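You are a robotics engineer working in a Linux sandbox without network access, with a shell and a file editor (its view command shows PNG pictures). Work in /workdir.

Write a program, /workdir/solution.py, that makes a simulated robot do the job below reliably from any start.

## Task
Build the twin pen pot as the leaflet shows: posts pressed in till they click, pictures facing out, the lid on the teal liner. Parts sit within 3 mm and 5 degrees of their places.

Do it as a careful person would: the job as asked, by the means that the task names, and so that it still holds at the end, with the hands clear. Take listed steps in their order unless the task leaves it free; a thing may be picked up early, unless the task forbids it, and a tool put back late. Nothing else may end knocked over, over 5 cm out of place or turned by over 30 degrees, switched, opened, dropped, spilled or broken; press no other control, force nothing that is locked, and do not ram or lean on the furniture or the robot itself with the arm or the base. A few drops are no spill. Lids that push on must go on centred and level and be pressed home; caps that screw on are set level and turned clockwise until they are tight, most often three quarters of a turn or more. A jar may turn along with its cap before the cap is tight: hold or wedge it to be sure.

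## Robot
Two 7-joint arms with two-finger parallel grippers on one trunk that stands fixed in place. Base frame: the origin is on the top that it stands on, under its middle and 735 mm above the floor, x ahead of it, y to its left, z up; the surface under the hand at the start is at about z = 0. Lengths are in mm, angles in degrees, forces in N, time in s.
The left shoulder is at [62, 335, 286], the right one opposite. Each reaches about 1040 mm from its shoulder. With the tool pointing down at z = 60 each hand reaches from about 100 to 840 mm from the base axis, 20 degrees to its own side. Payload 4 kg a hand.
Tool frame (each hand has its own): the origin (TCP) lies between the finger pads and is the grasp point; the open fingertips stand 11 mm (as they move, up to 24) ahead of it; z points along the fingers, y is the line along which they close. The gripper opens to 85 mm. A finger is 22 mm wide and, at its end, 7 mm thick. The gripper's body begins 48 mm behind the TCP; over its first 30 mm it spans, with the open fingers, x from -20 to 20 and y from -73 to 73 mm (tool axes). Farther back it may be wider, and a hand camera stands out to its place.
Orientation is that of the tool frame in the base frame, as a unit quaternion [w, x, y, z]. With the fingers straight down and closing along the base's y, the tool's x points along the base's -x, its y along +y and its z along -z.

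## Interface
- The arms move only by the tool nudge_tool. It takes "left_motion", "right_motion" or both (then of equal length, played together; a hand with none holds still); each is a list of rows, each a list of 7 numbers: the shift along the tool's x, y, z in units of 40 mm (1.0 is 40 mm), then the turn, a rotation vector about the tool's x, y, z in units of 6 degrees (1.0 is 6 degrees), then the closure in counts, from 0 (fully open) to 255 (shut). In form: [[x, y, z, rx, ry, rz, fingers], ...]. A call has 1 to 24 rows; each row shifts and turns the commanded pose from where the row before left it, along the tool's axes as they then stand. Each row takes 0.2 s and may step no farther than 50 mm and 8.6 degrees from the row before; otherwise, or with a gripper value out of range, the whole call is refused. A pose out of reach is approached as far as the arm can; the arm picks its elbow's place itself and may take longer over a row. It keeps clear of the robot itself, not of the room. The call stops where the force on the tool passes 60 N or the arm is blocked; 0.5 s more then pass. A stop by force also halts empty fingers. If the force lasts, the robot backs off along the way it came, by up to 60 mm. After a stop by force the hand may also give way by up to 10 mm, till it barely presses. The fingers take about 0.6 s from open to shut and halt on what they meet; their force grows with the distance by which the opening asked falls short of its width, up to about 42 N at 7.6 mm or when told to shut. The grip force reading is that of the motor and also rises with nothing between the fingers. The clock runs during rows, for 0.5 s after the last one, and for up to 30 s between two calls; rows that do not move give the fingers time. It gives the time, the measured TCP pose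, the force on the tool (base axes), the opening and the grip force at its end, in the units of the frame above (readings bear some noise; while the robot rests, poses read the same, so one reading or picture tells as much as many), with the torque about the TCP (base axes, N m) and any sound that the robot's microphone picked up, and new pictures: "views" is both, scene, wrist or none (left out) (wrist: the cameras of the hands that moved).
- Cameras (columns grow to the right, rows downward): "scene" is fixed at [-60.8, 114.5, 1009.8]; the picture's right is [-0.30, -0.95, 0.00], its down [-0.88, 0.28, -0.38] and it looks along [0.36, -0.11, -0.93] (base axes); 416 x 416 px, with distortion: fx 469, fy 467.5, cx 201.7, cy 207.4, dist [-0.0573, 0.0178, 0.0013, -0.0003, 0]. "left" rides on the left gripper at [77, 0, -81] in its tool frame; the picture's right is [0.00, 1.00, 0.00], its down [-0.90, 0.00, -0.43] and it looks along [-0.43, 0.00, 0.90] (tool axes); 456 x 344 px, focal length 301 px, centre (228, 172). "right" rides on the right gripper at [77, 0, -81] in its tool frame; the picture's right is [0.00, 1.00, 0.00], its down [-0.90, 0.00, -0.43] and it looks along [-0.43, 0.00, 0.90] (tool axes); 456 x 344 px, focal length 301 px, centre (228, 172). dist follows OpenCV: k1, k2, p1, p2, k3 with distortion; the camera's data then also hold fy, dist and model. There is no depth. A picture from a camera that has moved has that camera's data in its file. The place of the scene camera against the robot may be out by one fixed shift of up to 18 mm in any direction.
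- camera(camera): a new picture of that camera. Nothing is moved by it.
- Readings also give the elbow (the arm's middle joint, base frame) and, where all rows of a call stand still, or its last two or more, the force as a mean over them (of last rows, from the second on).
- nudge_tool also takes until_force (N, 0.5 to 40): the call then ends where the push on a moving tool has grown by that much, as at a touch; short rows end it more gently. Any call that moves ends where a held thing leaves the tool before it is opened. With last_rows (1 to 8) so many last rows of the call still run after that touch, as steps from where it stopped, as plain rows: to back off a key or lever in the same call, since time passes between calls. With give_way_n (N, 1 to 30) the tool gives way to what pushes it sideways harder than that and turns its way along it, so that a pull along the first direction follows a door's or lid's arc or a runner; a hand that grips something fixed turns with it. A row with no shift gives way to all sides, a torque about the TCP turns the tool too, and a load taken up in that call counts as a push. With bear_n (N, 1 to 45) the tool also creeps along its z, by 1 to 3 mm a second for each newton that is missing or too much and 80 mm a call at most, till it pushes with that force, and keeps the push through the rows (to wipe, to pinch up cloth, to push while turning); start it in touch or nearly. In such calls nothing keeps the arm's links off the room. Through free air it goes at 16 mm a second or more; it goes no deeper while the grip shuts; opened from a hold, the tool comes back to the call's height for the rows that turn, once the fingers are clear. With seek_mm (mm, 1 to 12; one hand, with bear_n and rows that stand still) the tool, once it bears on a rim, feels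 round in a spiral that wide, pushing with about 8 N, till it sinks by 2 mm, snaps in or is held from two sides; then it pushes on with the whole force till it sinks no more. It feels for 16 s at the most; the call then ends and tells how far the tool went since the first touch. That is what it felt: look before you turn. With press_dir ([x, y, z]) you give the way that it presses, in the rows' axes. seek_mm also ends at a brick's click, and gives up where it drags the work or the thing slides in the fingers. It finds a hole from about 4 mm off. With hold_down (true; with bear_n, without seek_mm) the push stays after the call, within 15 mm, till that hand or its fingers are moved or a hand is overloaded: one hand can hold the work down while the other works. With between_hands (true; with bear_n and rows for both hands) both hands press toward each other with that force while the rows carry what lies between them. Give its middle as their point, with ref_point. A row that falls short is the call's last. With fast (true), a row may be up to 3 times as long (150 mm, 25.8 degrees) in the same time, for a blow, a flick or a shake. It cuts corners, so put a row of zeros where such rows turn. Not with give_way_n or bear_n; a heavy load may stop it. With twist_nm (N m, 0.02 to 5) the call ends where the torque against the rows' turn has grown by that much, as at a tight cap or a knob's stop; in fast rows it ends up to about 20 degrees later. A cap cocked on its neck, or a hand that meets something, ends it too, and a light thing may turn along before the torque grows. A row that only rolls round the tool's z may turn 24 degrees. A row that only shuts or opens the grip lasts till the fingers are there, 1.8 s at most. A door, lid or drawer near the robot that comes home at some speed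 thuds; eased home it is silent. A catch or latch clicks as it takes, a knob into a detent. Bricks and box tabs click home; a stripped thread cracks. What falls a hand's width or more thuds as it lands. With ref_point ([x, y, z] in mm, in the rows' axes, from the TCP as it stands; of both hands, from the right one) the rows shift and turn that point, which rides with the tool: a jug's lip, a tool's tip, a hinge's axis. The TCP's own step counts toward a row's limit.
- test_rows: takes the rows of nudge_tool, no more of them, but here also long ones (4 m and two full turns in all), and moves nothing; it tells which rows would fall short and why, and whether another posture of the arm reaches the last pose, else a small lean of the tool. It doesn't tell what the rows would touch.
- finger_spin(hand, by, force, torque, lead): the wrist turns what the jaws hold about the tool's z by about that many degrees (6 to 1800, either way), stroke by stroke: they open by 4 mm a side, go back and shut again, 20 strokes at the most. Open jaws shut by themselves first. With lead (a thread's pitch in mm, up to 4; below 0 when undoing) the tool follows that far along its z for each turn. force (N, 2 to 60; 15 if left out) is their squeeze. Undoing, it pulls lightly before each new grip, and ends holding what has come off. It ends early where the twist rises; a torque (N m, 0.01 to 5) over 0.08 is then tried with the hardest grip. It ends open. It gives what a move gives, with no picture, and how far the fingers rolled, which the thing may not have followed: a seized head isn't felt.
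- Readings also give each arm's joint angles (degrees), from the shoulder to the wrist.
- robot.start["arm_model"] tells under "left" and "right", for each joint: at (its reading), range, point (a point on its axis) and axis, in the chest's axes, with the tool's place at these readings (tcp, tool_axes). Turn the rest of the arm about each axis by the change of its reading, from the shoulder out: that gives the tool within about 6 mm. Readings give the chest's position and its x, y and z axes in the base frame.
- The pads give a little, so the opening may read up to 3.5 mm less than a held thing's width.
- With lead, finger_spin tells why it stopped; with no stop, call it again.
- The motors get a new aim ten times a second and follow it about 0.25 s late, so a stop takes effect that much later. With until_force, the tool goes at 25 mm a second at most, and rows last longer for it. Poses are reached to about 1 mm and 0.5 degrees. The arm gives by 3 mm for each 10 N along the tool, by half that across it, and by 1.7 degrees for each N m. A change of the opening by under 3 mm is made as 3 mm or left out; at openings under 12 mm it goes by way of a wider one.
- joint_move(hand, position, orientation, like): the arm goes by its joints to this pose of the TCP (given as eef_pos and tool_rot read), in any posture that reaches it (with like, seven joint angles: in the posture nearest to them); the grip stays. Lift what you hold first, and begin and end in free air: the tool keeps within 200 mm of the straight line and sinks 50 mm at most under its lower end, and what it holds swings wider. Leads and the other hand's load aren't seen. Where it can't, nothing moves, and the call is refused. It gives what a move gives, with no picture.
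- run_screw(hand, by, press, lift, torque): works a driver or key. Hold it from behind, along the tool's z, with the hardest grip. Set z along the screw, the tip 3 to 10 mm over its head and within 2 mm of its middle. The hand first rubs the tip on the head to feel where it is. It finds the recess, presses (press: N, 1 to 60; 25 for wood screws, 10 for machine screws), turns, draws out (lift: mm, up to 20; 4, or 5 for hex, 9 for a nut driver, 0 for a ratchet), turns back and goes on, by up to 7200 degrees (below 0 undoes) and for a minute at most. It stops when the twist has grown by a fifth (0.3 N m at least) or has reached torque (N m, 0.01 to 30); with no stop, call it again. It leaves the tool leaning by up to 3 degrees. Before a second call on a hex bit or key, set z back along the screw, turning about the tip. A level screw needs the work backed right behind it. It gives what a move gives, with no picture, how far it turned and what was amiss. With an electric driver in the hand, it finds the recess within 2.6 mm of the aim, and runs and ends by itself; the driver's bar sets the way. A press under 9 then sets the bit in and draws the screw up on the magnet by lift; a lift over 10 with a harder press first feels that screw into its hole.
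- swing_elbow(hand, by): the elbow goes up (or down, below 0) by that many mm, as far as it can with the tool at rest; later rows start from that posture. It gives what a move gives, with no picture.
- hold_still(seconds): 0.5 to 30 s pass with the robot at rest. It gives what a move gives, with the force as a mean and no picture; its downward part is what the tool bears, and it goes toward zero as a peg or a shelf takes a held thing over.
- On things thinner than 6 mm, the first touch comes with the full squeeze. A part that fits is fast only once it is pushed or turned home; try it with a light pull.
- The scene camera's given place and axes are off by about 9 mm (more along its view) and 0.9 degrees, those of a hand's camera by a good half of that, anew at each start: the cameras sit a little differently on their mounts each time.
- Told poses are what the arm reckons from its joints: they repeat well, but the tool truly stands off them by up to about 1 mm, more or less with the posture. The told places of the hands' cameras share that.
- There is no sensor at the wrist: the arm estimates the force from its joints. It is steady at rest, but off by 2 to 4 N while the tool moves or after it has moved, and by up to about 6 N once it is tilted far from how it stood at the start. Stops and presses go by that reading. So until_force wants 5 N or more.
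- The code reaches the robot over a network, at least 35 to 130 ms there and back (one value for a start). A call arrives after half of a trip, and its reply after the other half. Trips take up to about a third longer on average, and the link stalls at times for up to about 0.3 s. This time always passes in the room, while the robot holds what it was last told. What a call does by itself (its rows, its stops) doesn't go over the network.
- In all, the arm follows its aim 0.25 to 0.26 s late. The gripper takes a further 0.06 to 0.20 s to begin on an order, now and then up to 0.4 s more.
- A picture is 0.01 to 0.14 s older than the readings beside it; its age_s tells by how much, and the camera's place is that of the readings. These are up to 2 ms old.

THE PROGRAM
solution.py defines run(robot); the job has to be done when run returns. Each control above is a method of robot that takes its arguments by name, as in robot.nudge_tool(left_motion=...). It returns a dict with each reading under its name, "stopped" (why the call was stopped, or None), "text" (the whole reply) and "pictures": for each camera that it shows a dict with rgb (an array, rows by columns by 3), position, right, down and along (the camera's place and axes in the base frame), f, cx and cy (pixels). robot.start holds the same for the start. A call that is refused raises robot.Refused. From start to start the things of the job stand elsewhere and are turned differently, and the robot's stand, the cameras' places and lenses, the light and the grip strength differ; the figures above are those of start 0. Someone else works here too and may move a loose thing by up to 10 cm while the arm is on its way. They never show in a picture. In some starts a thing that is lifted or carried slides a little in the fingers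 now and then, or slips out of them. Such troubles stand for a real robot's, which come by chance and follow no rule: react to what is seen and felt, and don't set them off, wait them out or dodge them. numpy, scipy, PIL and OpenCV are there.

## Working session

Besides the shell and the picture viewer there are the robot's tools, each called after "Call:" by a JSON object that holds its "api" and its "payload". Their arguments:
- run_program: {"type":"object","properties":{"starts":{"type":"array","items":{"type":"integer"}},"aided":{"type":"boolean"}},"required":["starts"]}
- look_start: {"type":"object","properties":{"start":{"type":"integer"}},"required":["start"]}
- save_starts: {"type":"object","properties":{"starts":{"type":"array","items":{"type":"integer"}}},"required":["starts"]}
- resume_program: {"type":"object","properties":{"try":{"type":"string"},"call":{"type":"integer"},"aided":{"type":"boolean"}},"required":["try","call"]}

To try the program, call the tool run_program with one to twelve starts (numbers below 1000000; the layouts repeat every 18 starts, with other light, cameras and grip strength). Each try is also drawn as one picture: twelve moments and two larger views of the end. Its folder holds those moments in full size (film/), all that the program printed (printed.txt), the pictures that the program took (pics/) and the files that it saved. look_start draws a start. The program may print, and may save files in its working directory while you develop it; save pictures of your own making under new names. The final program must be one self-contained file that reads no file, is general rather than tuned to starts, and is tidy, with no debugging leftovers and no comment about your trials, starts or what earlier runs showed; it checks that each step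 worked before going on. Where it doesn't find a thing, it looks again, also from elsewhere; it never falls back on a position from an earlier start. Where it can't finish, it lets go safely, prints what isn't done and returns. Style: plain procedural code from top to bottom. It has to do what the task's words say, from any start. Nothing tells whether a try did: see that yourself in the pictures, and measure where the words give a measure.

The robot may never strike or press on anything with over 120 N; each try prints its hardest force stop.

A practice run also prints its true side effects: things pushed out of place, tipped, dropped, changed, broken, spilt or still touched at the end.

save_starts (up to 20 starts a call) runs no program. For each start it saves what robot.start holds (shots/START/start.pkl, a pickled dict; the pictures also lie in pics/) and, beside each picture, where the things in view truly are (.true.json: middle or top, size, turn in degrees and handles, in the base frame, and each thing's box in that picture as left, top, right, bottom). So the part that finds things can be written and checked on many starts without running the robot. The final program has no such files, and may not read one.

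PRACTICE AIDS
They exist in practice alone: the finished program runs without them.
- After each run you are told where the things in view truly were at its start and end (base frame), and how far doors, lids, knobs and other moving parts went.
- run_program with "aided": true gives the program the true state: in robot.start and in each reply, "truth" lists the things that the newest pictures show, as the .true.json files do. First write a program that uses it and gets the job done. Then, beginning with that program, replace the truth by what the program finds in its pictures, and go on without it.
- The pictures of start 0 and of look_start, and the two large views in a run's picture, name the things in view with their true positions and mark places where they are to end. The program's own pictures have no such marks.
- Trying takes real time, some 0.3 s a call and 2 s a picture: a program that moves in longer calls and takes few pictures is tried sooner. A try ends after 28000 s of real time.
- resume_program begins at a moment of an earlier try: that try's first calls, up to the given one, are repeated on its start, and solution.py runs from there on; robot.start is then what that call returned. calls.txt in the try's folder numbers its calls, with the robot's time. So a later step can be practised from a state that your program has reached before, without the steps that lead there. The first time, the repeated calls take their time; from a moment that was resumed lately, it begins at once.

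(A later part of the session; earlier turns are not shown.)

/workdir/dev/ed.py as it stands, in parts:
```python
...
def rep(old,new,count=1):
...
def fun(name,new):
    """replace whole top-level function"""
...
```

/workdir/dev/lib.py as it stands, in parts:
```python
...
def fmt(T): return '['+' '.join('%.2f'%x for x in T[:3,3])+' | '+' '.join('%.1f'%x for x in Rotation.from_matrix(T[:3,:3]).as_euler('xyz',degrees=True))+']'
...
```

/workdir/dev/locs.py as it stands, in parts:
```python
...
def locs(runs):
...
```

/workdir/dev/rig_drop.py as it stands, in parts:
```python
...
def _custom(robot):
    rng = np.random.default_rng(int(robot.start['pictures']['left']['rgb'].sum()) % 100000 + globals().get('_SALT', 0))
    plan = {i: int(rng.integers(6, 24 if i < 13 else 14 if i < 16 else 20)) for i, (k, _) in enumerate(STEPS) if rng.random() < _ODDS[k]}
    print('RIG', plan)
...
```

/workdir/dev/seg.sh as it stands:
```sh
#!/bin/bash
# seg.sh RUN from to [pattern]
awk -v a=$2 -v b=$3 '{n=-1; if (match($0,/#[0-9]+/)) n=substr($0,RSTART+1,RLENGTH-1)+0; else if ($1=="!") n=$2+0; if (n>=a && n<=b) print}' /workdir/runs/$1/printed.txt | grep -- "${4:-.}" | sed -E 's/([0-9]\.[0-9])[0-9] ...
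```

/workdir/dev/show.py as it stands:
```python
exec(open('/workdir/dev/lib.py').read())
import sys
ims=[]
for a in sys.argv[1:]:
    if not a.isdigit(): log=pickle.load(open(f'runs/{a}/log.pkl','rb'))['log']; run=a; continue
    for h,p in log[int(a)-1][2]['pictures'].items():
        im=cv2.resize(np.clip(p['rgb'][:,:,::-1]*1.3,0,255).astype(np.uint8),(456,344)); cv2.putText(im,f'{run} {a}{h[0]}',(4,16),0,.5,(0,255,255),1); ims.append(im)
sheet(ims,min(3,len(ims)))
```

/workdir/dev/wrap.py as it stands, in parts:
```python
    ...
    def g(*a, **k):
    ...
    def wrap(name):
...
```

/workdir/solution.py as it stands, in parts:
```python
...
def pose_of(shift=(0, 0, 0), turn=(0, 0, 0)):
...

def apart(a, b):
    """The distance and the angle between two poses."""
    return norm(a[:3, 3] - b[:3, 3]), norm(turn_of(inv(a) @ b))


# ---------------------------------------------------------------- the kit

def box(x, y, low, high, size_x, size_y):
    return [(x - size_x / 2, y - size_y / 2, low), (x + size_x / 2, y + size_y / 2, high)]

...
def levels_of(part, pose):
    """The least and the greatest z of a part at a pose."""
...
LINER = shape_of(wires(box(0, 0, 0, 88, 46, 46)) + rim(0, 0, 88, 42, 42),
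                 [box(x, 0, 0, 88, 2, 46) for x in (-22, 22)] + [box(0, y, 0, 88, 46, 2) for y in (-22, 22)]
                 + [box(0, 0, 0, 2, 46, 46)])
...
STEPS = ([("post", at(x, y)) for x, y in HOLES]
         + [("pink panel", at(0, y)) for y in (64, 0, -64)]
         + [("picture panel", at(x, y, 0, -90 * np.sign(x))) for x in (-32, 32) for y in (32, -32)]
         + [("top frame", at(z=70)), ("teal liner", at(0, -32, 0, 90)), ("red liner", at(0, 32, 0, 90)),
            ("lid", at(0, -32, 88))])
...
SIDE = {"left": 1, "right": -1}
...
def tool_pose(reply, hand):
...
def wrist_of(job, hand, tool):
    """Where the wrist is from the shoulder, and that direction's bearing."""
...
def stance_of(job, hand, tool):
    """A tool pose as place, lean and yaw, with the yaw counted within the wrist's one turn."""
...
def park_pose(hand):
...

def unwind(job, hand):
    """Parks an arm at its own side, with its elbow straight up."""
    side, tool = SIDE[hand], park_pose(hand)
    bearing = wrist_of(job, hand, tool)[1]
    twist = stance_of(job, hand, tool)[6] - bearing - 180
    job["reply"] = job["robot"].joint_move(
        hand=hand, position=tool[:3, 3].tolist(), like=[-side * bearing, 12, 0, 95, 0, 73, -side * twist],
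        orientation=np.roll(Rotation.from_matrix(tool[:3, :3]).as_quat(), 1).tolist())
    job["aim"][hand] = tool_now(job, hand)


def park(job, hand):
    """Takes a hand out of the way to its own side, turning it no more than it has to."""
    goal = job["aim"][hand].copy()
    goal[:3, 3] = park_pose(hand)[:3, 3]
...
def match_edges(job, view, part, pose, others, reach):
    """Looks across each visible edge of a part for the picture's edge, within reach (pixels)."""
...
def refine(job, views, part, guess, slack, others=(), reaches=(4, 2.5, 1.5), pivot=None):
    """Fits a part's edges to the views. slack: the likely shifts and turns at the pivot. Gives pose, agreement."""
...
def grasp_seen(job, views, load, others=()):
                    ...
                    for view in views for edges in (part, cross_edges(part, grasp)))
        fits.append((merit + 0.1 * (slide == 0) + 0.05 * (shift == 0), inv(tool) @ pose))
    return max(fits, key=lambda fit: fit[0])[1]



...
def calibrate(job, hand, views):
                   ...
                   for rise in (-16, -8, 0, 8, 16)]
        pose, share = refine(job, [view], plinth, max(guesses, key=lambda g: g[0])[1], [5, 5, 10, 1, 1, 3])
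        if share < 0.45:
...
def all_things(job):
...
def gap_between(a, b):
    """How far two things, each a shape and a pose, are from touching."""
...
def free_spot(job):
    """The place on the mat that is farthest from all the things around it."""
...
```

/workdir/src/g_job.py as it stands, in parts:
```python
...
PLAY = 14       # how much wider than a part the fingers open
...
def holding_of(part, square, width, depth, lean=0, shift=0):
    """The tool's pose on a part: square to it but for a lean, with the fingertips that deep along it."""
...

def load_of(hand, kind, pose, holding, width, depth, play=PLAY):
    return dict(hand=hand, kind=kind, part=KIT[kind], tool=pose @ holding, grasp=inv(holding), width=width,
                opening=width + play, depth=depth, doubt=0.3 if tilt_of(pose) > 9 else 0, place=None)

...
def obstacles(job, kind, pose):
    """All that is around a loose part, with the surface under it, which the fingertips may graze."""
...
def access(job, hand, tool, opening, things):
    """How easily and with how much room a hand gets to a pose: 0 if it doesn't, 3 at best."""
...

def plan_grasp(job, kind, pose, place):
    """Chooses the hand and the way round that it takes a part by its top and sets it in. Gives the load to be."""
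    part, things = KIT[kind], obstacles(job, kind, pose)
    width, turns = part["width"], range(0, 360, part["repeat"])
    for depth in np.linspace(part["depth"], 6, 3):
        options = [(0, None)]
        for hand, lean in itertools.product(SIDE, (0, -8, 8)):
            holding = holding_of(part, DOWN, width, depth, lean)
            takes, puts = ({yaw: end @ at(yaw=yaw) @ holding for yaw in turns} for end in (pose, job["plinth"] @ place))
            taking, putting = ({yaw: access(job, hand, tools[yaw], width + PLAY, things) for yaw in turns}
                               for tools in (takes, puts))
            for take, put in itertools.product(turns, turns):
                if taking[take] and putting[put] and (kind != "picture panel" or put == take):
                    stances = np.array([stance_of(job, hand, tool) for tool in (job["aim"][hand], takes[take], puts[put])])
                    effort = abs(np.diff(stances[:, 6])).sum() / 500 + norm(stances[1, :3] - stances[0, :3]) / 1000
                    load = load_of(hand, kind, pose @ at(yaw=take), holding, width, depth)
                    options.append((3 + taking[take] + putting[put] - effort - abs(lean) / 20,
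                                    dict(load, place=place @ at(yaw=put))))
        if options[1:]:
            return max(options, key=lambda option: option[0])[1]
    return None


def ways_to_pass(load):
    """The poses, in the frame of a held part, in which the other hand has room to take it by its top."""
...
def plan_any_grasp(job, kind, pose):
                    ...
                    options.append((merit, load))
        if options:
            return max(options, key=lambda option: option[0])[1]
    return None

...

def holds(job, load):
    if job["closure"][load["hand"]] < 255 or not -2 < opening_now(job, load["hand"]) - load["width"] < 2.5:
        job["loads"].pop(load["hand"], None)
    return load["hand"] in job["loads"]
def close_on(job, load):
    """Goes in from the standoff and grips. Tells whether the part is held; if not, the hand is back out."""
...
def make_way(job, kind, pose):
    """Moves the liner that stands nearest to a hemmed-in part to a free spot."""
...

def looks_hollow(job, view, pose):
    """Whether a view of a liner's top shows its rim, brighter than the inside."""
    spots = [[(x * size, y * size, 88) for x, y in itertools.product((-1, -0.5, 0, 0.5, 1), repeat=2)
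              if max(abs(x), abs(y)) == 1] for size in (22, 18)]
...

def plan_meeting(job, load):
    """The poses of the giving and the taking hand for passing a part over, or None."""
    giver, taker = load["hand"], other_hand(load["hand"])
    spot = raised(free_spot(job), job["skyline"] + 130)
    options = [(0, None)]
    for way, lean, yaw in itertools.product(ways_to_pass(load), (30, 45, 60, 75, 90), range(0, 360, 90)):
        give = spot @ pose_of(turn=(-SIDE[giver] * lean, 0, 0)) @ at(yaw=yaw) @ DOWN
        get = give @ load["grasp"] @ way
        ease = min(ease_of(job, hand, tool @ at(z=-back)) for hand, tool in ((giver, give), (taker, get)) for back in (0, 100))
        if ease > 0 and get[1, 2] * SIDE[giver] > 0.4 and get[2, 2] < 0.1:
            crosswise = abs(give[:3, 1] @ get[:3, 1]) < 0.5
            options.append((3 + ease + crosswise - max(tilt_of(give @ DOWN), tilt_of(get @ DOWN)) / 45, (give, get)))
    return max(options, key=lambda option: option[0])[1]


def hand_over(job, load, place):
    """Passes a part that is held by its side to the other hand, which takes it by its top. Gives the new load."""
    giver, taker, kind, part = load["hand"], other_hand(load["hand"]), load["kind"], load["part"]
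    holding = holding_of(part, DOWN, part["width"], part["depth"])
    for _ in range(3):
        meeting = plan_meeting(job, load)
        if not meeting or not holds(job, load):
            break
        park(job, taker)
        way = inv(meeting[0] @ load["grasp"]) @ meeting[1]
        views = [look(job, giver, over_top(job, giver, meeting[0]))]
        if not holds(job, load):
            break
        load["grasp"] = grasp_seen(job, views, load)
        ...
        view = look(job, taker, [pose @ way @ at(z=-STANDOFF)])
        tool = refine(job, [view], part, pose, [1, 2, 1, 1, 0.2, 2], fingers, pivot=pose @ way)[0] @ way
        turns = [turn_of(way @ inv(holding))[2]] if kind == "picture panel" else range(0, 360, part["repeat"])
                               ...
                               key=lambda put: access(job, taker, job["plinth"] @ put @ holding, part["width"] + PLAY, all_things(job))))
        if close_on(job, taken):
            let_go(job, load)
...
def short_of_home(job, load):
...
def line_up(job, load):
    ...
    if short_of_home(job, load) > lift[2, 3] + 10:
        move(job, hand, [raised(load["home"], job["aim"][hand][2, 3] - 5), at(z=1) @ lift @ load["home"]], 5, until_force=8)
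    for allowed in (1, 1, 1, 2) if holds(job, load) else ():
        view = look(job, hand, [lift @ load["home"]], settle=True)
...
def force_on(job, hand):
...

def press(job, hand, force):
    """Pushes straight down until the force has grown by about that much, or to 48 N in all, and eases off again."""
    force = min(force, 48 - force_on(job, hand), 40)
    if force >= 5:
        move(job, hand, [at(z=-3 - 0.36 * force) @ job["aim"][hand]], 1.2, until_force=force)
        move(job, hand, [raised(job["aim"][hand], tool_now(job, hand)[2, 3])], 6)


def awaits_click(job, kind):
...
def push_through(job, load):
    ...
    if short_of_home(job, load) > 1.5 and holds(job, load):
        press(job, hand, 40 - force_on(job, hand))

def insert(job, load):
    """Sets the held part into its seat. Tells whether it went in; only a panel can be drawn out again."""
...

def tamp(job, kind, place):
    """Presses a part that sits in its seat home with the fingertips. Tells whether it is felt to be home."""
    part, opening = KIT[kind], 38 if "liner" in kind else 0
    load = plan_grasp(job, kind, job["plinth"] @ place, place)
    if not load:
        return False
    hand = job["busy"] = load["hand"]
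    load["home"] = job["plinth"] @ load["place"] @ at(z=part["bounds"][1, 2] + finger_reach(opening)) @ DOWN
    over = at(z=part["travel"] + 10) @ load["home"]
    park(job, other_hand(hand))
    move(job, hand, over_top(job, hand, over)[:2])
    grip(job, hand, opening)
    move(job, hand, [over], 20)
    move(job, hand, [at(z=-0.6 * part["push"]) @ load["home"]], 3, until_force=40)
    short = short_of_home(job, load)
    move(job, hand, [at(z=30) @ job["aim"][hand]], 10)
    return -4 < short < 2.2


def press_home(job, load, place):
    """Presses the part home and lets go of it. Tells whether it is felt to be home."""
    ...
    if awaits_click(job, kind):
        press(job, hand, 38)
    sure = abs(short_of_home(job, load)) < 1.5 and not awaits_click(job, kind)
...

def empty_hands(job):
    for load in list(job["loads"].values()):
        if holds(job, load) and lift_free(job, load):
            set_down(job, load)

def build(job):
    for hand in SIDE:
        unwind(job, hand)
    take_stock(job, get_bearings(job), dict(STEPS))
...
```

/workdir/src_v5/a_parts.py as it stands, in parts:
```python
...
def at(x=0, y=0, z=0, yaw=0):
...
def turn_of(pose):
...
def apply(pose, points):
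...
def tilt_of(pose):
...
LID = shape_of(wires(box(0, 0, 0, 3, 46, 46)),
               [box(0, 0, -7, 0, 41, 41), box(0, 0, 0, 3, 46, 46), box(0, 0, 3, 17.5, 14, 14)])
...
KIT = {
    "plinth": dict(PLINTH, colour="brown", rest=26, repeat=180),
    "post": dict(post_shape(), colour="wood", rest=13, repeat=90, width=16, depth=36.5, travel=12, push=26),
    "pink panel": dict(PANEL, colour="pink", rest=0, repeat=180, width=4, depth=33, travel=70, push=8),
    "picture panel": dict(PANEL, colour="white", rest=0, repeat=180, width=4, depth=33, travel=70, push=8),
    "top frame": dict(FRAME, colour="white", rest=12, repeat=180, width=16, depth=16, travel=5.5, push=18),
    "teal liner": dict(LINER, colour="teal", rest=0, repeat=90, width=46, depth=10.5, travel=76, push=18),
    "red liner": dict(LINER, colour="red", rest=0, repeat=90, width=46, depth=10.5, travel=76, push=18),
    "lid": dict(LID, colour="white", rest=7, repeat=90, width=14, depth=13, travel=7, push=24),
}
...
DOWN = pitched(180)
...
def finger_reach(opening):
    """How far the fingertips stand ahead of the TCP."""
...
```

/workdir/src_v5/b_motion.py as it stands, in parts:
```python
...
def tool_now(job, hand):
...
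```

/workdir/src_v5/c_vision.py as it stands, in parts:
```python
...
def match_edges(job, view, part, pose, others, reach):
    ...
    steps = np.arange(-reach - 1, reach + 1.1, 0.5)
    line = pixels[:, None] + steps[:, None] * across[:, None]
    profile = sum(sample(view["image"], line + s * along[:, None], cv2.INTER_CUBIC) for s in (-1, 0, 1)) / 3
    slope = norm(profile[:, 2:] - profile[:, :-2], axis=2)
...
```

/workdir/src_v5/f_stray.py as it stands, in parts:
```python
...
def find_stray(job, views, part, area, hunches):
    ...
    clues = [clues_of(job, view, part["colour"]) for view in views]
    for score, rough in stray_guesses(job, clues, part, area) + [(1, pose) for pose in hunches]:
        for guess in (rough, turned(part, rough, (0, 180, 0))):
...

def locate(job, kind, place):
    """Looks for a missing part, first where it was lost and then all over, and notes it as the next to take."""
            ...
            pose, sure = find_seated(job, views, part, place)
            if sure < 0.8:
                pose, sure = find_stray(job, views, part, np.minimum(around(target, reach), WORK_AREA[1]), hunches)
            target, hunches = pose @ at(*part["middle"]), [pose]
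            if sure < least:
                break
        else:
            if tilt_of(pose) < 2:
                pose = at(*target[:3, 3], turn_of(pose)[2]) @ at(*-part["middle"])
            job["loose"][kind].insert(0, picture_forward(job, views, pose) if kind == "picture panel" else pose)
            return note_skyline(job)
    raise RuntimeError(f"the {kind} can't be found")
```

```bash
cd /workdir && dev/seg.sh 018_start9 366 400 'measure\|press\|tamp\|find_s\|!' | sed -E 's/<red[^>]*home/</' ; python3 dev/calls.py 018_start9 372 388 red; for s in 4 8; do dev/seg.sh 018_start$s 378 406 'find_s'; done; dev/seg.sh 018_start5 347 380 'find_stray\|plan_any\|!'| cut -c1-170; dev/seg.sh 018_start2 379 425 'find_stray\|plan_any\|sight\|make'; python3 dev/show.py 018_start9 390 018_start4 386 018_start8 396 018_start5 358 018_start2 391 393
```

```text
#368 measure <[309.5 127.2 135.9|180 -0.6 90.6]> v368 -> True
#370 measure <[309.3 127.4 136.3|179.9 -0.7 90.6]> v370 -> True
#371 measure <[309.3 127.3 135.9|179.9 -0.7 90.6]> v371 -> True
! 372 1015.5 left [309.5, 127.4, 208.9] F [0.7, 0.8, -0.7] w 46.5 ['stopped in row 13 (left hand): the force on the tool changed by as much as was asked; the ']
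#376 press left 32.6 -> None
#378 press left 18 -> None
#386 tamp red liner -> False
#386 press_home -> False
#391 find_seated (v388,v389,v390,v391) -> ([309.4 128.3 77.9|-0.3 0.2 90.5],0.1)
#391 find_stray (v388,v389,v390,v391) -> ([242.2 114.5 114.1|-39.9 22.6 -46.3],0.2)
#397 find_seated (v393,v394,v395,v396,v397) -> ([309.7 128.2 40.9|0.2 0 90.7],0.2)
#397 find_stray (v393,v394,v395,v396,v397) -> ([561.5 -122.3 37.0|52.6 31.2 -56.9],0.3)
372 1015.5 l 24 [309.50 127.40 208.90 | 179.5 -0.5 91.0] F [0.7, 0.8, -0.7] w 46.5 stopped in row 13 (left hand): []
373 1020.8 l 24 [310.10 128.20 139.80 | 179.8 -0.9 90.8] F [0.3, -0.1, -0.8] w 46.5  []
374 1021.8 l 2 [310.30 127.90 139.50 | 179.6 -0.7 90.8] F [-1.3, -1.1, 7.4] w 46.5  []
375 1025.1 l 14 [311.10 127.60 135.40 | 179.8 -0.4 90.8] F [-4.3, 3.2, 35.6] w 46.5  []
376 1025.9 l 1 [311.10 127.50 135.40 | 179.8 -0.4 90.8] F [-4.1, 3.1, 35.7] w 46.5  []
377 1028.0 l 8 [311.60 127.20 132.50 | 180.0 -0.2 90.6] F [-3.6, 3.0, 46.5] w 46.5  []
378 1029.0 l 2 [311.70 127.10 132.60 | 179.9 -0.1 90.6] F [-1.7, 2.1, 35.8] w 46.5  []
379 1030.5 l 1 [311.50 127.10 132.60 | 180.0 -0.2 90.6] F [0.6, 1.1, -0.9] w 58.1  []
380 1032.0 l 5 [309.30 128.50 163.80 | 179.8 -0.6 90.6] F [-0.5, 0.7, -1.6] w 58.1  []
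381 1034.0 l 5 [310.20 127.90 231.80 | 179.7 -0.2 90.8] F [0.6, 0.9, -2.5] w 58.1  []
382 1035.2 l 1 [310.20 127.70 231.90 | 179.7 -0.2 90.8] F [0.0, 1.0, -2.2] w 38.0  []
383 1035.9 l 1 [310.20 127.70 231.90 | 179.7 -0.2 90.8] F [0.0, 0.9, -2.1] w 38.0  []
384 1041.3 l 24 [309.90 128.00 163.30 | 179.7 -0.2 90.8] F [0.6, 1.0, -1.9] w 38.0  []
385 1044.5 l 10 [310.50 127.50 140.10 | 179.9 0.1 90.8] F [-0.3, 2.0, 8.4] w 34.3  []
386 1046.0 l 4 [309.60 128.30 165.50 | 179.9 0.1 90.8] F [-0.8, 0.2, -2.7] w 34.0  []
387 1047.3 l 3 [309.40 128.00 206.00 | 179.9 0.1 90.8] F [-0.2, 1.2, -3.6] w 34.0  []
388 1049.7 l 9 [360.90 203.00 278.70 | 179.9 7.7 56.3] F [0.9, 0.9, -2.2] w 90.1  [([360.0, 201.0, 241.0], -124.0, 2)]
#384 find_seated (v381,v382,v383,v384) -> ([311.6 66.9 127.8|0.9 0.3 -0.4],0.5)
#384 find_stray (v381,v382,v383,v384) -> ([543.9 3.0 30.8|-178.2 15.3 177.8],0.6)
#388 find_seated (v385,v386,v387,v388) -> ([310.9 66.8 122.8|0 0 0.1],0.0)
#388 find_stray (v385,v386,v387,v388) -> ([543.0 3.2 27.5|-0.5 -15.5 1.0],0.4)
#394 find_seated (v390,v391,v392,v393,v394) -> ([310.9 69.0 126.0|1.7 0.1 0.2],0.6)
#394 find_stray (v390,v391,v392,v393,v394) -> ([0 0 0|0 0 0],0)
#399 find_seated (v395,v396,v397,v398,v399) -> ([311.4 68.9 124.7|0.8 -0.2 0],0.5)
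#399 find_stray (v395,v396,v397,v398,v399) -> ([0 0 0|0 0 0],0)
#403 find_seated (v400,v401,v402,v403) -> ([310.7 67.3 123.1|0 0 0.2],0.0)
#403 find_stray (v400,v401,v402,v403) -> ([316.4 -363.1 24.8|51.7 -0.5 0.3],0.4)
#397 find_seated (v394,v395,v396,v397) -> ([316.1 68.1 127.9|1.0 0.2 0],0.4)
#397 find_stray (v394,v395,v396,v397) -> ([539.6 36.8 10.1|-128.3 -29.4 111.3],0.5)
#401 find_seated (v398,v399,v400,v401) -> ([315.8 68.2 123.5|-0.1 0 0.6],0.1)
#401 find_stray (v398,v399,v400,v401) -> ([0 0 0|0 0 0],0)
! 347 RIGDROP row 9 left the tool
#354 find_stray (v350,v351,v352,v353,v354) -> ([520 227.6 28.3|89.7 17.1 -1.4],0.9)
#358 find_stray (v355,v356,v357,v358) -> ([517.4 139.7 28.5|89.7 -17.2 178.8],0.9)
#358 plan_any_grasp -> <red liner right G[10.2 0 2.1|140 0 -90] tool[519.5 147.8 34.6|-154.2 -47.4 69.2]>
! 363 1004.7 right [525.7, 115.7, 63.1] F [1.8, 0.4, -1.5] w 54.2 ['stopped in row 3 (right hand): the force on the tool changed by as much as was asked; the ']
#371 find_stray (v367,v368,v369,v370,v371) -> ([520 227.5 28.1|89.6 17.0 -1.6],0.9)
#375 find_stray (v372,v373,v374,v375) -> ([517.5 139.7 28.3|89.5 -17.1 178.8],0.9)
#375 plan_any_grasp -> <red liner right G[19.4 0 -5.5|140 0 -90] tool[523.1 147.7 46.0|-154.1 -47.5 69.1]>
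! 379 1063.4 right [532.6, 113.1, 73.2] F [0.6, 0.5, -0.5] w 54.2 ['stopped in row 3 (right hand): the force on the tool changed by as much as was asked; the ']
#385 find_stray (v382,v383,v384,v385) -> ([497.8 72.8 31.7|27.2 -89.3 -17.4],0.8)
#389 find_stray (v386,v387,v388,v389) -> ([498.5 72.8 32.4|-173.2 -89.5 -177.2],0.8)
#389 plan_any_grasp -> None
#390 sight v390 red liner -> None
#395 find_stray (v391,v392,v393,v394,v395) -> ([456.0 147.7 10.4|0 -0.3 3.6],0.9)
#399 find_stray (v396,v397,v398,v399) -> ([456.3 147.8 9.1|0 -0.2 3.6],0.9)
#399 make_way teal liner -> None
#404 find_stray (v400,v401,v402,v403,v404) -> ([411.5 57.7 31.1|18.5 -88.9 171.3],0.8)
#408 find_stray (v405,v406,v407,v408) -> ([411.7 57.7 31.4|7.4 -89.0 -177.7],0.8)
#408 plan_any_grasp -> <teal liner left G[44.0 0 -39.0|0 -90 0] tool[454.4 65.1 71.2|179.9 -1.0 9.7]>
#409 sight v409 teal liner -> [411.5 58.0 31.7|5.7 -89.0 -176.2]
```

View /workdir/pics/a.png

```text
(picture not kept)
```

```bash
cd /workdir && dev/seg.sh 018_start5 380 504 '!'| cut -c1-90; python3 dev/calls.py 018_start5 360 364; cat > /tmp/e12.py <<'E'
exec(open('/workdir/dev/ed.py').read())
fun('press','''
def press(job, hand, force):
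    """Pushes straight down until the tool bears with about that force."""
    more = min(force - force_on(job, hand), 40)
    if more >= 5:
        move(job, hand, [at(z=-3 - 0.36 * more) @ job["aim"][hand]], 1.2, until_force=more)
    move(job, hand, [raised(job["aim"][hand], tool_now(job, hand)[2, 3])], 6)
''')
rep('press(job, hand, 40 - force_on(job, hand))','press(job, hand, 40)')
rep('press(job, hand, 38)','press(job, hand, 48)')
rep('travel=12, push=26','travel=12, push=32')
rep('travel=70, push=8','travel=70, push=13',2)
rep('travel=5.5, push=18','travel=5.5, push=24')
rep('travel=76, push=18','travel=76, push=24',2)
rep('travel=7, push=24','travel=7, push=30')
fun('tamp','''
def tamp(job, kind, place):
    """Presses a part home with the fingertips, a liner on two corners. Tells whether it is felt to be home."""
    part, (opening, slant) = KIT[kind], (46, 45) if "liner" in kind else (0, 0)
    load = plan_grasp(job, kind, job["plinth"] @ place, place)
    if not load:
        return False
    hand = job["busy"] = load["hand"]
    tips = job["plinth"] @ load["place"] @ at(z=part["bounds"][1, 2] + finger_reach(opening)) @ DOWN
    load["home"] = max((tips @ at(yaw=yaw) for yaw in (-slant, slant)), key=lambda tool: ease_of(job, hand, tool))
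    over = at(z=part["travel"] + 10) @ load["home"]
    park(job, other_hand(hand))
    move(job, hand, over_top(job, hand, over)[:2])
    grip(job, hand, opening)
    move(job, hand, [over], 20)
    move(job, hand, [at(z=-0.45 * part["push"]) @ load["home"]], 3, until_force=40)
    short = short_of_home(job, load)
    move(job, hand, [at(z=30) @ job["aim"][hand]], 10)
    return -4 < short < 2.2
''')
rep('''+ [(1, pose) for pose in hunches]:''','''+ hunches:''')
rep('''            if sure < 0.8:
                pose, sure = find_stray(job, views, part, np.minimum(around(target, reach), WORK_AREA[1]), hunches)
            target, hunches = pose @ at(*part["middle"]), [pose]
''','''            if sure < 0.8:
                hunches += [(sure, turned(part, pose, (8 * a, 8 * b, 0))) for a, b in ((1, 0), (0, 1), (-1, 0), (0, -1))]
                pose, sure = find_stray(job, views, part, np.minimum(around(target, reach), WORK_AREA[1]), hunches)
            target, hunches = pose @ at(*part["middle"]), [(1, pose)]
''')
E
python3 /tmp/e12.py; cat > dev/t_loc.py <<'E'
exec(open('/workdir/dev/lib.py').read()); exec(open('/workdir/dev/locs.py').read())
import sys
for run,n,job,kind,place,views,truth in locs(sys.argv[2:]):
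    if sys.argv[1] not in kind: continue
    part=KIT[kind]; track_pot(job,views); pose,s=find_seated(job,views,part,place)
    if s<0.25 or s>0.8: continue
    hunches=[(s, turned(part, pose, (8 * a, 8 * b, 0))) for a, b in ((1, 0), (0, 1), (-1, 0), (0, -1))]
    p,sure=find_stray(job,views,part,around(pose,150),hunches)
    print(run[4:],n,kind[:4],'seated %.2f'%s,fmt(p),'%.2f'%sure,sorted([(round(norm(t['centre']-apply(p,part['bounds'].mean(0))),1).item(),t['tilt']) for t in truth])[:1],flush=True)
E
(python3 dev/t_loc.py lid 018_start4 018_start0 > /tmp/o1 & python3 dev/t_loc.py lid 018_start8 016_start6 > /tmp/o2; wait); cat /tmp/o1 /tmp/o2
```

```text
! 396 1125.2 right [527.3, 129.6, 60.8] F [0.5, 1.2, -1.5] w 54.2 ['stopped in row 7 (righ
! 413 1186.8 right [527.9, 96.7, 60.9] F [-0.6, 1.1, 0.6] w 54.2 ['stopped in row 3 (right
! 430 1250.7 right [527.9, 108.2, 63.9] F [-0.7, 0.7, -0.2] w 54.2 ['stopped in row 6 (rig
! 447 1315.7 right [527.5, 106.4, 63.7] F [-0.3, 0.5, -1.4] w 54.2 ['stopped in row 6 (rig
! 464 1381.8 right [525.4, 94.5, 57.1] F [1.2, 0.6, 0.3] w 54.2 ['stopped in row 5 (right 
! 480 1445.5 right [522.1, 112.6, 53.5] F [-1.9, 0.4, 0.5] w 54.2 ['stopped in row 9 (righ
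! 497 1509.7 right [526.7, 102.2, 62.1] F [0.9, 0.3, -0.6] w 54.2 ['stopped in row 6 (righ
360 1000.6 r 24 [531.60 110.90 169.40 | -154.3 -47.6 68.8] F [1.5, 0.0, -1.6] w 54.2  []
361 1001.5 r 2 [531.70 110.90 169.60 | -154.3 -47.6 68.8] F [1.7, 0.0, -1.5] w 54.2  []
362 1003.5 r 7 [526.00 114.50 65.30 | -155.7 -46.9 69.8] F [-2.6, 0.8, 5.7] w 54.2  []
363 1004.7 r 10 [525.70 115.70 63.10 | -156.2 -46.7 69.8] F [1.8, 0.4, -1.5] w 54.2 stopped in row 3 (right hand): []
364 1006.0 r 1 [526.50 115.60 63.50 | -156.2 -46.8 69.6] F [0.6, 0.4, -2.1] w 51.1  []
start4 384 lid seated 0.59 [311.90 67.22 130.55 | 167.6 -0.5 178.9] 0.85 [(6.8, 10)]
start4 394 lid seated 0.67 [311.32 68.40 127.19 | 9.4 0.1 -0.5] 0.90 [(0.7, 10)]
start4 399 lid seated 0.58 [312.00 68.78 127.25 | 9.3 -0.3 -0.8] 0.89 [(1.4, 10)]
start4 413 lid seated 0.45 [311.74 68.29 126.28 | 9.0 0.6 -0.7] 0.82 [(1.1, 10)]
start4 422 lid seated 0.40 [311.84 67.91 126.23 | 9.0 0.1 -1.0] 0.81 [(1.0, 10)]
start8 397 lid seated 0.49 [316.99 68.91 128.10 | 6.2 0.9 -0.9] 0.78 [(2.2, 9)]
start8 407 lid seated 0.61 [315.77 69.34 127.13 | 11.4 0.4 0.2] 0.88 [(1.3, 9)]
start8 412 lid seated 0.58 [316.22 70.01 126.69 | 9.8 -0.5 -0.4] 0.84 [(2.1, 9)]
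start8 426 lid seated 0.47 [317.30 67.96 128.67 | 0.8 -1.1 0.4] 0.79 [(2.4, 9)]
start8 431 lid seated 0.52 [317.07 66.52 120.45 | 0.0 -2.4 1.9] 0.80 [(6.4, 9)]
```

```bash
cd /workdir && cat > /tmp/e13.py <<'E'
exec(open('/workdir/dev/ed.py').read())
rep('def locate(job, kind, place):','''def knob_forward(job, views, pose):
    """The pose of the lid, with its knob up if the views show the knob and else with it down."""
    down, up = sorted((pose, turned(LID, pose, (0, 180, 0))), key=lambda either: either[2, 2])
    knob = apply(up, (0, 0, 14))
    shown = [colour_mask(view, "wood")[cells_of(view, project(view, camera_of(job, view), knob))] for view in views]
    return up if np.mean(shown) > 0.4 else down


def settled(job, views, kind, pose):
    """A part's fitted pose, turned the right way round and made level where it nearly is."""
    if kind == "picture panel":
        pose = picture_forward(job, views, pose)
    elif kind == "lid":
        pose = knob_forward(job, views, pose)
    middle = KIT[kind]["middle"]
    return at(*apply(pose, middle), turn_of(pose)[2]) @ at(*-middle) if tilt_of(pose) < 2 else pose


def locate(job, kind, place):''')
rep('''            if tilt_of(pose) < 2:
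                pose = at(*target[:3, 3], turn_of(pose)[2]) @ at(*-part["middle"])
            job["loose"][kind].insert(0, picture_forward(job, views, pose) if kind == "picture panel" else pose)
            return note_skyline(job)
''','''            job["loose"][kind].insert(0, settled(job, views, kind, pose))
            note_skyline(job)
            return
''')
E
python3 /tmp/e13.py; cat > /tmp/t.py <<'E'
exec(open('/workdir/dev/lib.py').read())
for run in sorted(glob.glob('runs/01[78]*')):
    D=pickle.load(open(f'{run}/log.pkl','rb')); log=D['log']; out=''
    job=[c for c in D['calls'] if c[0]=='fit_part'][0][2]; up=job['loose']['lid'][0]; knob=apply(up,(0,0,14))
    last=[c for c in D['calls'] if c[0]=='fit_part'][-1][1]+3
    for f,k,r in log[:last]:
        for h in r.get('pictures',{}):
            v=view_of(r,h); cam=camera_of(job,v); px=project(v,cam,knob)
            if norm(cam[:3,3]-knob)<450 and in_picture(v,px) and free_of_fingers(job,v)[cells_of(v,px)]: out+='%d'%colour_mask(v,'wood')[cells_of(v,px)]
    print(run[9:],out,end='; ')
E
python3 /tmp/t.py; echo; cat src/*.py | awk 'length>118{print NR": "length": "$0}'; python3 -m pyflakes --version; python3 -m pycodestyle --version
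```

```text
start20 11111111; start21 11111111111; start22 11111111; start23 1111111111; start24 11111111111; start25 1111111111111111111111; start26 11111111; start27 11111111111111111111111111111; start28 111111111; start29 1111111111111; start0 111111111111111111111111111111; start1 111111111111; start2 11111111111111111111; start4 11111111111111111111; start5 111111111111111111111111111; start7 111111111111111111; start8 1111111; start9 111111111111111111; 
596: 121:     """Finds how a hand's camera sits on its mount, from these and more views of the plinth. Tells whether they agree."""
611: 124:         matches = [match_edges(job, view, plinth, pose, (), 1.5) for view, (pose, share) in zip(views, fits) if share > 0.7]
773: 121:     """Where a view has a colour, and for twelve directions how far it is to such an edge that nothing known explains."""
775: 119:     mask = cv2.morphologyEx(colour_mask(view, colour, 2), cv2.MORPH_OPEN, np.ones((3, 3))) * free_of_fingers(job, view)
777: 123:     edges = cv2.Canny(((smooth - 3.2) * 100).astype(np.uint8), 20, 45, L2gradient=True) * cv2.dilate(mask, np.ones((5, 5)))
826: 120:     turns = Rotation.from_euler("zxz", square + random.normal(0, [[0, 0, 0], [30, 30, 0]] * (count // 2)), degrees=True)
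834: 120:         noise = random.normal(0, 0.7 * blur, (len(brood), 6)) * np.resize(np.linspace(0, 1, 24) ** 0.5, (len(brood), 1))
851: 120:             pose, share = refine(job, views, part, guess, [3, 3, 3, 5, 5, 5], things, pivot=guess @ at(*part["middle"]))
852: 119:             gap = min([levels_of(part, pose)[0] - job["mat"]] + [gap_between((part, pose), thing) for thing in things])
913: 121:                 hunches += [(sure, turned(part, pose, (8 * a, 8 * b, 0))) for a, b in ((1, 0), (0, 1), (-1, 0), (0, -1))]
974: 120:             takes, puts = ({yaw: end @ at(yaw=yaw) @ holding for yaw in turns} for end in (pose, job["plinth"] @ place))
979: 123:                     stances = np.array([stance_of(job, hand, tool) for tool in (job["aim"][hand], takes[take], puts[put])])
995: 122:     tools = [turned(part, at(yaw=yaw), (0, flip, 0)) @ holding for yaw in range(0, 360, part["repeat"]) for flip in flips]
1201: 127:         ease = min(ease_of(job, hand, tool @ at(z=-back)) for hand, tool in ((giver, give), (taker, get)) for back in (0, 100))
1227: 120:         if "liner" in kind and not looks_hollow(job, views[1], refine(job, views[1:], part, pose, [2] * 6, fingers)[0]):
1238: 137:                                key=lambda put: access(job, taker, job["plinth"] @ put @ holding, part["width"] + PLAY, all_things(job))))
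1304: 124:         move(job, hand, [raised(load["home"], job["aim"][hand][2, 3] - 5), at(z=1) @ lift @ load["home"]], 5, until_force=8)
python3.13: No module named pyflakes
python3.13: No module named pycodestyle
```

```bash
cd /workdir && cat > /tmp/e14.py <<'E'
exec(open('/workdir/dev/ed.py').read())
rep('''"""Finds how a hand's camera sits on its mount, from these and more views of the plinth. Tells whether they agree."""''',
    '''"""Finds how a hand's camera sits, from these and closer views of the plinth. Tells whether they agree."""''')
rep('''        matches = [match_edges(job, view, plinth, pose, (), 1.5) for view, (pose, share) in zip(views, fits) if share > 0.7]
''','''        matches = [match_edges(job, view, plinth, pose, (), 1.5)
                   for view, (pose, share) in zip(views, fits) if share > 0.7]
''')
rep('''    """Where a view has a colour, and for twelve directions how far it is to such an edge that nothing known explains."""''',
    '''    """Where a view has a colour and, for twelve directions, how far it is to an unexplained edge of it."""''')
rep('''    mask = cv2.morphologyEx(colour_mask(view, colour, 2), cv2.MORPH_OPEN, np.ones((3, 3))) * free_of_fingers(job, view)
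''','''    mask = cv2.morphologyEx(colour_mask(view, colour, 2), cv2.MORPH_OPEN, np.ones((3, 3)))
    mask *= free_of_fingers(job, view)
''')
rep('''    edges = cv2.Canny(((smooth - 3.2) * 100).astype(np.uint8), 20, 45, L2gradient=True) * cv2.dilate(mask, np.ones((5, 5)))
''','''    edges = cv2.Canny(((smooth - 3.2) * 100).astype(np.uint8), 20, 45, L2gradient=True)
    edges = edges * cv2.dilate(mask, np.ones((5, 5)))
''')
rep('''    turns = Rotation.from_euler("zxz", square + random.normal(0, [[0, 0, 0], [30, 30, 0]] * (count // 2)), degrees=True)
''','''    askew = random.normal(0, [[0, 0, 0], [30, 30, 0]] * (count // 2))
    turns = Rotation.from_euler("zxz", square + askew, degrees=True)
''')
rep('''        noise = random.normal(0, 0.7 * blur, (len(brood), 6)) * np.resize(np.linspace(0, 1, 24) ** 0.5, (len(brood), 1))
''','''        spread = 0.7 * blur * np.resize(np.linspace(0, 1, 24) ** 0.5, (len(brood), 1))
        noise = random.normal(0, spread, (len(brood), 6))
''')
rep('''            pose, share = refine(job, views, part, guess, [3, 3, 3, 5, 5, 5], things, pivot=guess @ at(*part["middle"]))
            gap = min([levels_of(part, pose)[0] - job["mat"]] + [gap_between((part, pose), thing) for thing in things])
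''','''            middle = guess @ at(*part["middle"])
            pose, share = refine(job, views, part, guess, [3, 3, 3, 5, 5, 5], things, pivot=middle)
            gap = min(levels_of(part, pose)[0] - job["mat"], *[gap_between((part, pose), thing) for thing in things])
''')
rep('''[(sure, turned(part, pose, (8 * a, 8 * b, 0))) for a, b in ((1, 0), (0, 1), (-1, 0), (0, -1))]''',
    '''[(sure, turned(part, pose, (a, b, 0))) for a, b in ((8, 0), (0, 8), (-8, 0), (0, -8))]''')
fun('plan_grasp','''
def plan_grasp(job, kind, pose, place):
    """Chooses the hand and the way round that it takes a part by its top and sets it in. Gives the load to be."""
    part, things, seat = KIT[kind], obstacles(job, kind, pose), job["plinth"] @ place
    width, turns = part["width"], range(0, 360, part["repeat"])
    for depth in np.linspace(part["depth"], 6, 3):
        options = []
        for hand, lean in itertools.product(SIDE, (0, -8, 8)):
            holding = holding_of(part, DOWN, width, depth, lean)
            gets, puts = ({yaw: end @ at(yaw=yaw) @ holding for yaw in turns} for end in (pose, seat))
            getting, putting = ({yaw: access(job, hand, tools[yaw], width + PLAY, things) for yaw in turns}
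                                for tools in (gets, puts))
            for get, put in itertools.product(turns, turns):
                if getting[get] and putting[put] and (kind != "picture panel" or put == get):
                    way = np.array([stance_of(job, hand, tool) for tool in (job["aim"][hand], gets[get], puts[put])])
                    effort = abs(np.diff(way[:, 6])).sum() / 500 + norm(way[1, :3] - way[0, :3]) / 1000
                    load = load_of(hand, kind, pose @ at(yaw=get), holding, width, depth)
                    options.append((getting[get] + putting[put] - effort - abs(lean) / 20,
                                    dict(load, place=place @ at(yaw=put))))
        if options:
            return best_of(options)
    return None
''')
rep('''        if options:
            return max(options, key=lambda option: option[0])[1]
''','''        if options:
            return best_of(options)
''')
rep('''def apart(a, b):
    """The distance and the angle between two poses."""
    return norm(a[:3, 3] - b[:3, 3]), norm(turn_of(inv(a) @ b))
''','''def apart(a, b):
    """The distance and the angle between two poses."""
    return norm(a[:3, 3] - b[:3, 3]), norm(turn_of(inv(a) @ b))


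def best_of(options):
    """Of pairs of merit and choice, the choice with the most merit, or None."""
    return max(options, key=lambda option: option[0], default=(0, None))[1]
''')
rep('''inv(tool) @ pose))
    return max(fits, key=lambda fit: fit[0])[1]
''','''inv(tool) @ pose))
    return best_of(fits)
''')
rep('max(guesses, key=lambda g: g[0])[1]','best_of(guesses)')
rep('''    tools = [turned(part, at(yaw=yaw), (0, flip, 0)) @ holding for yaw in range(0, 360, part["repeat"]) for flip in flips]
''','''    tools = [turned(part, at(yaw=yaw), (0, flip, 0)) @ holding
             for yaw in range(0, 360, part["repeat"]) for flip in flips]
''')
fun('plan_meeting','''
def plan_meeting(job, load):
    """The poses of the giving and the taking hand for passing a part over, or None."""
    giver, taker = load["hand"], other_hand(load["hand"])
    spot = raised(free_spot(job), job["skyline"] + 130)
    options = []
    for way, lean, yaw in itertools.product(ways_to_pass(load), (30, 45, 60, 75, 90), range(0, 360, 90)):
        give = spot @ pose_of(turn=(-SIDE[giver] * lean, 0, 0)) @ at(yaw=yaw) @ DOWN
        get = give @ load["grasp"] @ way
        ease = min(ease_of(job, hand, tool @ at(z=-back))
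                   for hand, tool in ((giver, give), (taker, get)) for back in (0, 100))
        if ease > 0 and get[1, 2] * SIDE[giver] > 0.4 and get[2, 2] < 0.1:
            crosswise = abs(give[:3, 1] @ get[:3, 1]) < 0.5
            options.append((ease + crosswise - max(tilt_of(give @ DOWN), tilt_of(get @ DOWN)) / 45, (give, get)))
    return best_of(options)


def top_load(job, hand, kind, pose, way, place):
    """The load to be for a hand that takes a part at a pose in this way, by its top."""
    part = KIT[kind]
    holding = holding_of(part, DOWN, part["width"], part["depth"])
    turns = [turn_of(way @ inv(holding))[2]] if kind == "picture panel" else range(0, 360, part["repeat"])
    places = [place @ at(yaw=yaw) for yaw in turns]
    merits = [access(job, hand, job["plinth"] @ put @ holding, part["width"] + PLAY, all_things(job))
              for put in places]
    load = load_of(hand, kind, pose @ way @ inv(holding), holding, part["width"], part["depth"])
    return dict(load, place=best_of(zip(merits, places)))
''')
rep('''        if "liner" in kind and not looks_hollow(job, views[1], refine(job, views[1:], part, pose, [2] * 6, fingers)[0]):
''','''        if "liner" in kind and not looks_hollow(job, views[1], pose, fingers):
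''')
rep('''def looks_hollow(job, view, pose):
    """Whether a view of a liner's top shows its rim, brighter than the inside."""
''','''def looks_hollow(job, view, guess, others):
    """Whether a view of a liner's top shows its rim, brighter than the inside."""
    pose = refine(job, [view], LINER, guess, [2] * 6, others)[0]
''')
s=open('/workdir/src/g_job.py').read()
a=s.index('        tool = refine(job, [view], part, pose, [1, 2, 1, 1, 0.2, 2]'); b=s.index('        if close_on(job, taken):')
open('/workdir/src/g_job.py','w').write(s[:a]+'''        pose = refine(job, [view], part, pose, [1, 2, 1, 1, 0.2, 2], fingers, pivot=pose @ way)[0]
        taken = top_load(job, taker, kind, pose, way, place)
'''+s[b:])
rep('''        move(job, hand, [raised(load["home"], job["aim"][hand][2, 3] - 5), at(z=1) @ lift @ load["home"]], 5, until_force=8)
''','''        over = raised(load["home"], job["aim"][hand][2, 3] - 5)
        move(job, hand, [over, at(z=1) @ lift @ load["home"]], 5, until_force=8)
''')
fun('unwind','''
def unwind(job, hand):
    """Parks an arm at its own side, with its elbow straight up if it can get there by its joints."""
    side, tool = SIDE[hand], park_pose(hand)
    bearing = wrist_of(job, hand, tool)[1]
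    twist = stance_of(job, hand, tool)[6] - bearing - 180
    try:
        job["reply"] = job["robot"].joint_move(
            hand=hand, position=tool[:3, 3].tolist(), like=[-side * bearing, 12, 0, 95, 0, 73, -side * twist],
            orientation=np.roll(Rotation.from_matrix(tool[:3, :3]).as_quat(), 1).tolist())
        job["aim"][hand] = tool_now(job, hand)
    except job["robot"].Refused:
        park(job, hand)
''')
rep('''    if not load:
        return make_way(job, kind, pose)
''','''    if not load:
        make_way(job, kind, pose)
        return None
''')
rep('''def build(job):
''','''def build(job):
    """Looks the table over and then takes the leaflet's steps in their order."""
''')
rep('''def empty_hands(job):
''','''def empty_hands(job):
    """Sets down whatever the hands still hold."""
''')
rep('''def holds(job, load):
''','''def holds(job, load):
    """Whether the fingers are still shut on the part."""
''')
rep('''def load_of(hand, kind, pose, holding, width, depth, play=PLAY):
''','''def load_of(hand, kind, pose, holding, width, depth, play=PLAY):
    """A part in a hand. tool: where it is taken; grasp: its pose in the tool's frame; doubt: how unsure that is."""
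''')
fun('run','''
def new_job(robot):
    """All that the program keeps in mind while it works."""
    start = robot.start
    joints = {hand: np.array(start["arm_model"][hand]["point"]) + start["chest position"] for hand in SIDE}
    tools = {hand: tool_pose(start, hand) for hand in SIDE}
    return dict(
        robot=robot,
        reply=start,
        shoulder={hand: joints[hand][1] for hand in SIDE},
        arm=norm(np.diff(joints["left"][[1, 3, 5]], axis=0), axis=1),
        eye={hand: inv(tools[hand]) @ view_of(start, hand)["told"] for hand in SIDE},
        mount={hand: at() for hand in SIDE},    # each camera's true pose against its told one
        aim=tools,                              # the commanded poses
        closure={hand: 0 for hand in SIDE},
        plinth=None,                            # the pose of the plinth's top
        mat=None,                               # the level that the kit stands on
        skyline=100,                            # the level of the highest part
        loose={},                               # for each kind, the poses of the parts still to be taken
        stands=[],
        loads={},
        built=[],
        spot=WORK_AREA.mean(0),                 # where to begin looking for a missing part
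        heard=[],                               # the sounds of this step
        failed=[])                              # the tool poses at which a grasp failed in this step


def run(robot):
    job = new_job(robot)
    try:
        build(job)
    except (RuntimeError, robot.Refused) as trouble:
        print(f"Not done: {trouble}. Still to set in:", ", ".join(kind for kind, _ in STEPS[len(job["built"]):]))
        empty_hands(job)
    for hand in SIDE:
        park(job, hand)
''')
E
python3 /tmp/e14.py; cat > mk.sh <<'E'
#!/bin/bash
# mk.sh [final | extra.py]
cd /workdir
python3 - <<'P'
import glob,re
s='\n\n\n'.join(open(f).read().strip('\n') for f in sorted(glob.glob('src/*.py')))
open('solution.py','w').write(re.sub(r'\n{4,}','\n\n\n',s)+'\n')
P
if [ "$1" != final ]; then cat dev/wrap.py "$@" >> solution.py; fi
python3 -c "import runpy; runpy.run_path('solution.py')" && wc -l solution.py
E
cat > dev/lint.py <<'E'
import ast,builtins,re,symtable
s=open('/workdir/solution.py').read(); t=ast.parse(s)
top=symtable.symtable(s,'s','exec'); G={x.get_name() for x in top.get_symbols() if x.is_assigned() or x.is_imported()}
def walk(tb):
    for x in tb.get_symbols():
        if x.is_global() and x.get_name() not in G and not hasattr(builtins,x.get_name()): print('undefined',tb.get_name(),x.get_name())
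    for c in tb.get_children(): walk(c)
walk(top)
used={n.id for n in ast.walk(t) if isinstance(n,ast.Name) and isinstance(n.ctx,ast.Load)}
print('unused globals',G-used-{'run'})
F={f.name:f for f in t.body if isinstance(f,ast.FunctionDef)}
for f in F.values():
    st={n.id for n in ast.walk(f) if isinstance(n,ast.Name) and isinstance(n.ctx,ast.Store)}|{a.arg for a in f.args.args}
    ld={n.id for n in ast.walk(f) if isinstance(n,ast.Name) and isinstance(n.ctx,ast.Load)}
    if st-ld-{'_'}: print('unused',f.name,st-ld-{'_'})
    if st&set(F): print('shadows',f.name,st&set(F))
for c in ast.walk(t):
    if isinstance(c,ast.Call) and isinstance(c.func,ast.Name) and c.func.id in F and not any(isinstance(a,ast.Starred) for a in c.args):
        a=F[c.func.id].args; n=len(c.args)+sum(k.arg in [x.arg for x in a.args] for k in c.keywords)
        if not len(a.args)-len(a.defaults)<=n<=len(a.args): print('args',c.lineno,c.func.id)
print('long',[i+1 for i,l in enumerate(s.split('\n')) if len(l)>118])
E
./mk.sh final; python3 dev/lint.py
```

```text
1538 solution.py
unused globals set()
shadows match_edges {'line'}
unused hand_over {'holding'}
long []
```

```bash
cd /workdir && cat > /tmp/e15.py <<'E'
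exec(open('/workdir/dev/ed.py').read())
rep('''    line = pixels[:, None] + steps[:, None] * across[:, None]
    profile = sum(sample(view["image"], line + s''','''    scan = pixels[:, None] + steps[:, None] * across[:, None]
    profile = sum(sample(view["image"], scan + s''')
rep('''load["kind"], load["part"]
    holding = holding_of(part, DOWN, part["width"], part["depth"])
    for _ in range(3):''','''load["kind"], load["part"]
    for _ in range(3):''')
E
python3 /tmp/e15.py; ./mk.sh final; python3 dev/lint.py; cat > dev/rig_wrong.py <<'E'

# rig: one picture panel is misread, liners are always tamped
_read = read_panel
def read_panel(job, load, pose):
    p = _read(job, load, pose)
    if p is not None and not _J.get('flipped') and len(job['built']) == 9 + int(job['robot'].start['pictures']['left']['rgb'].sum()) % 6:
        _J['flipped'] = True; print("      ! %d RIG heard: misread'" % len(_LOG)); return p @ at(yaw=180)
    return p
_home = press_home
def press_home(job, load, place):
    return _home(job, load, place) and ('liner' not in load['kind'] or tamp(job, load['kind'], place))
E
sed -i "s/^_ODDS = .*/_ODDS = {'post': 0.08, 'pink panel': 0.12, 'picture panel': 0.1, 'top frame': 0.3, 'teal liner': 0.4, 'red liner': 0.4, 'lid': 0.8}/; s/rng.integers(6, 24 if i < 13 else 14 if i < 16 else 20)/rng.integers(6, 24 if i < 13 else 16) + 4 * (i == 16)/" dev/rig_drop.py; ./mk.sh dev/rig_drop.py dev/rig_wrong.py; rm -rf src_v6; cp -r src src_v6
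```

```text
1537 solution.py
unused globals set()
long []
1630 solution.py
```

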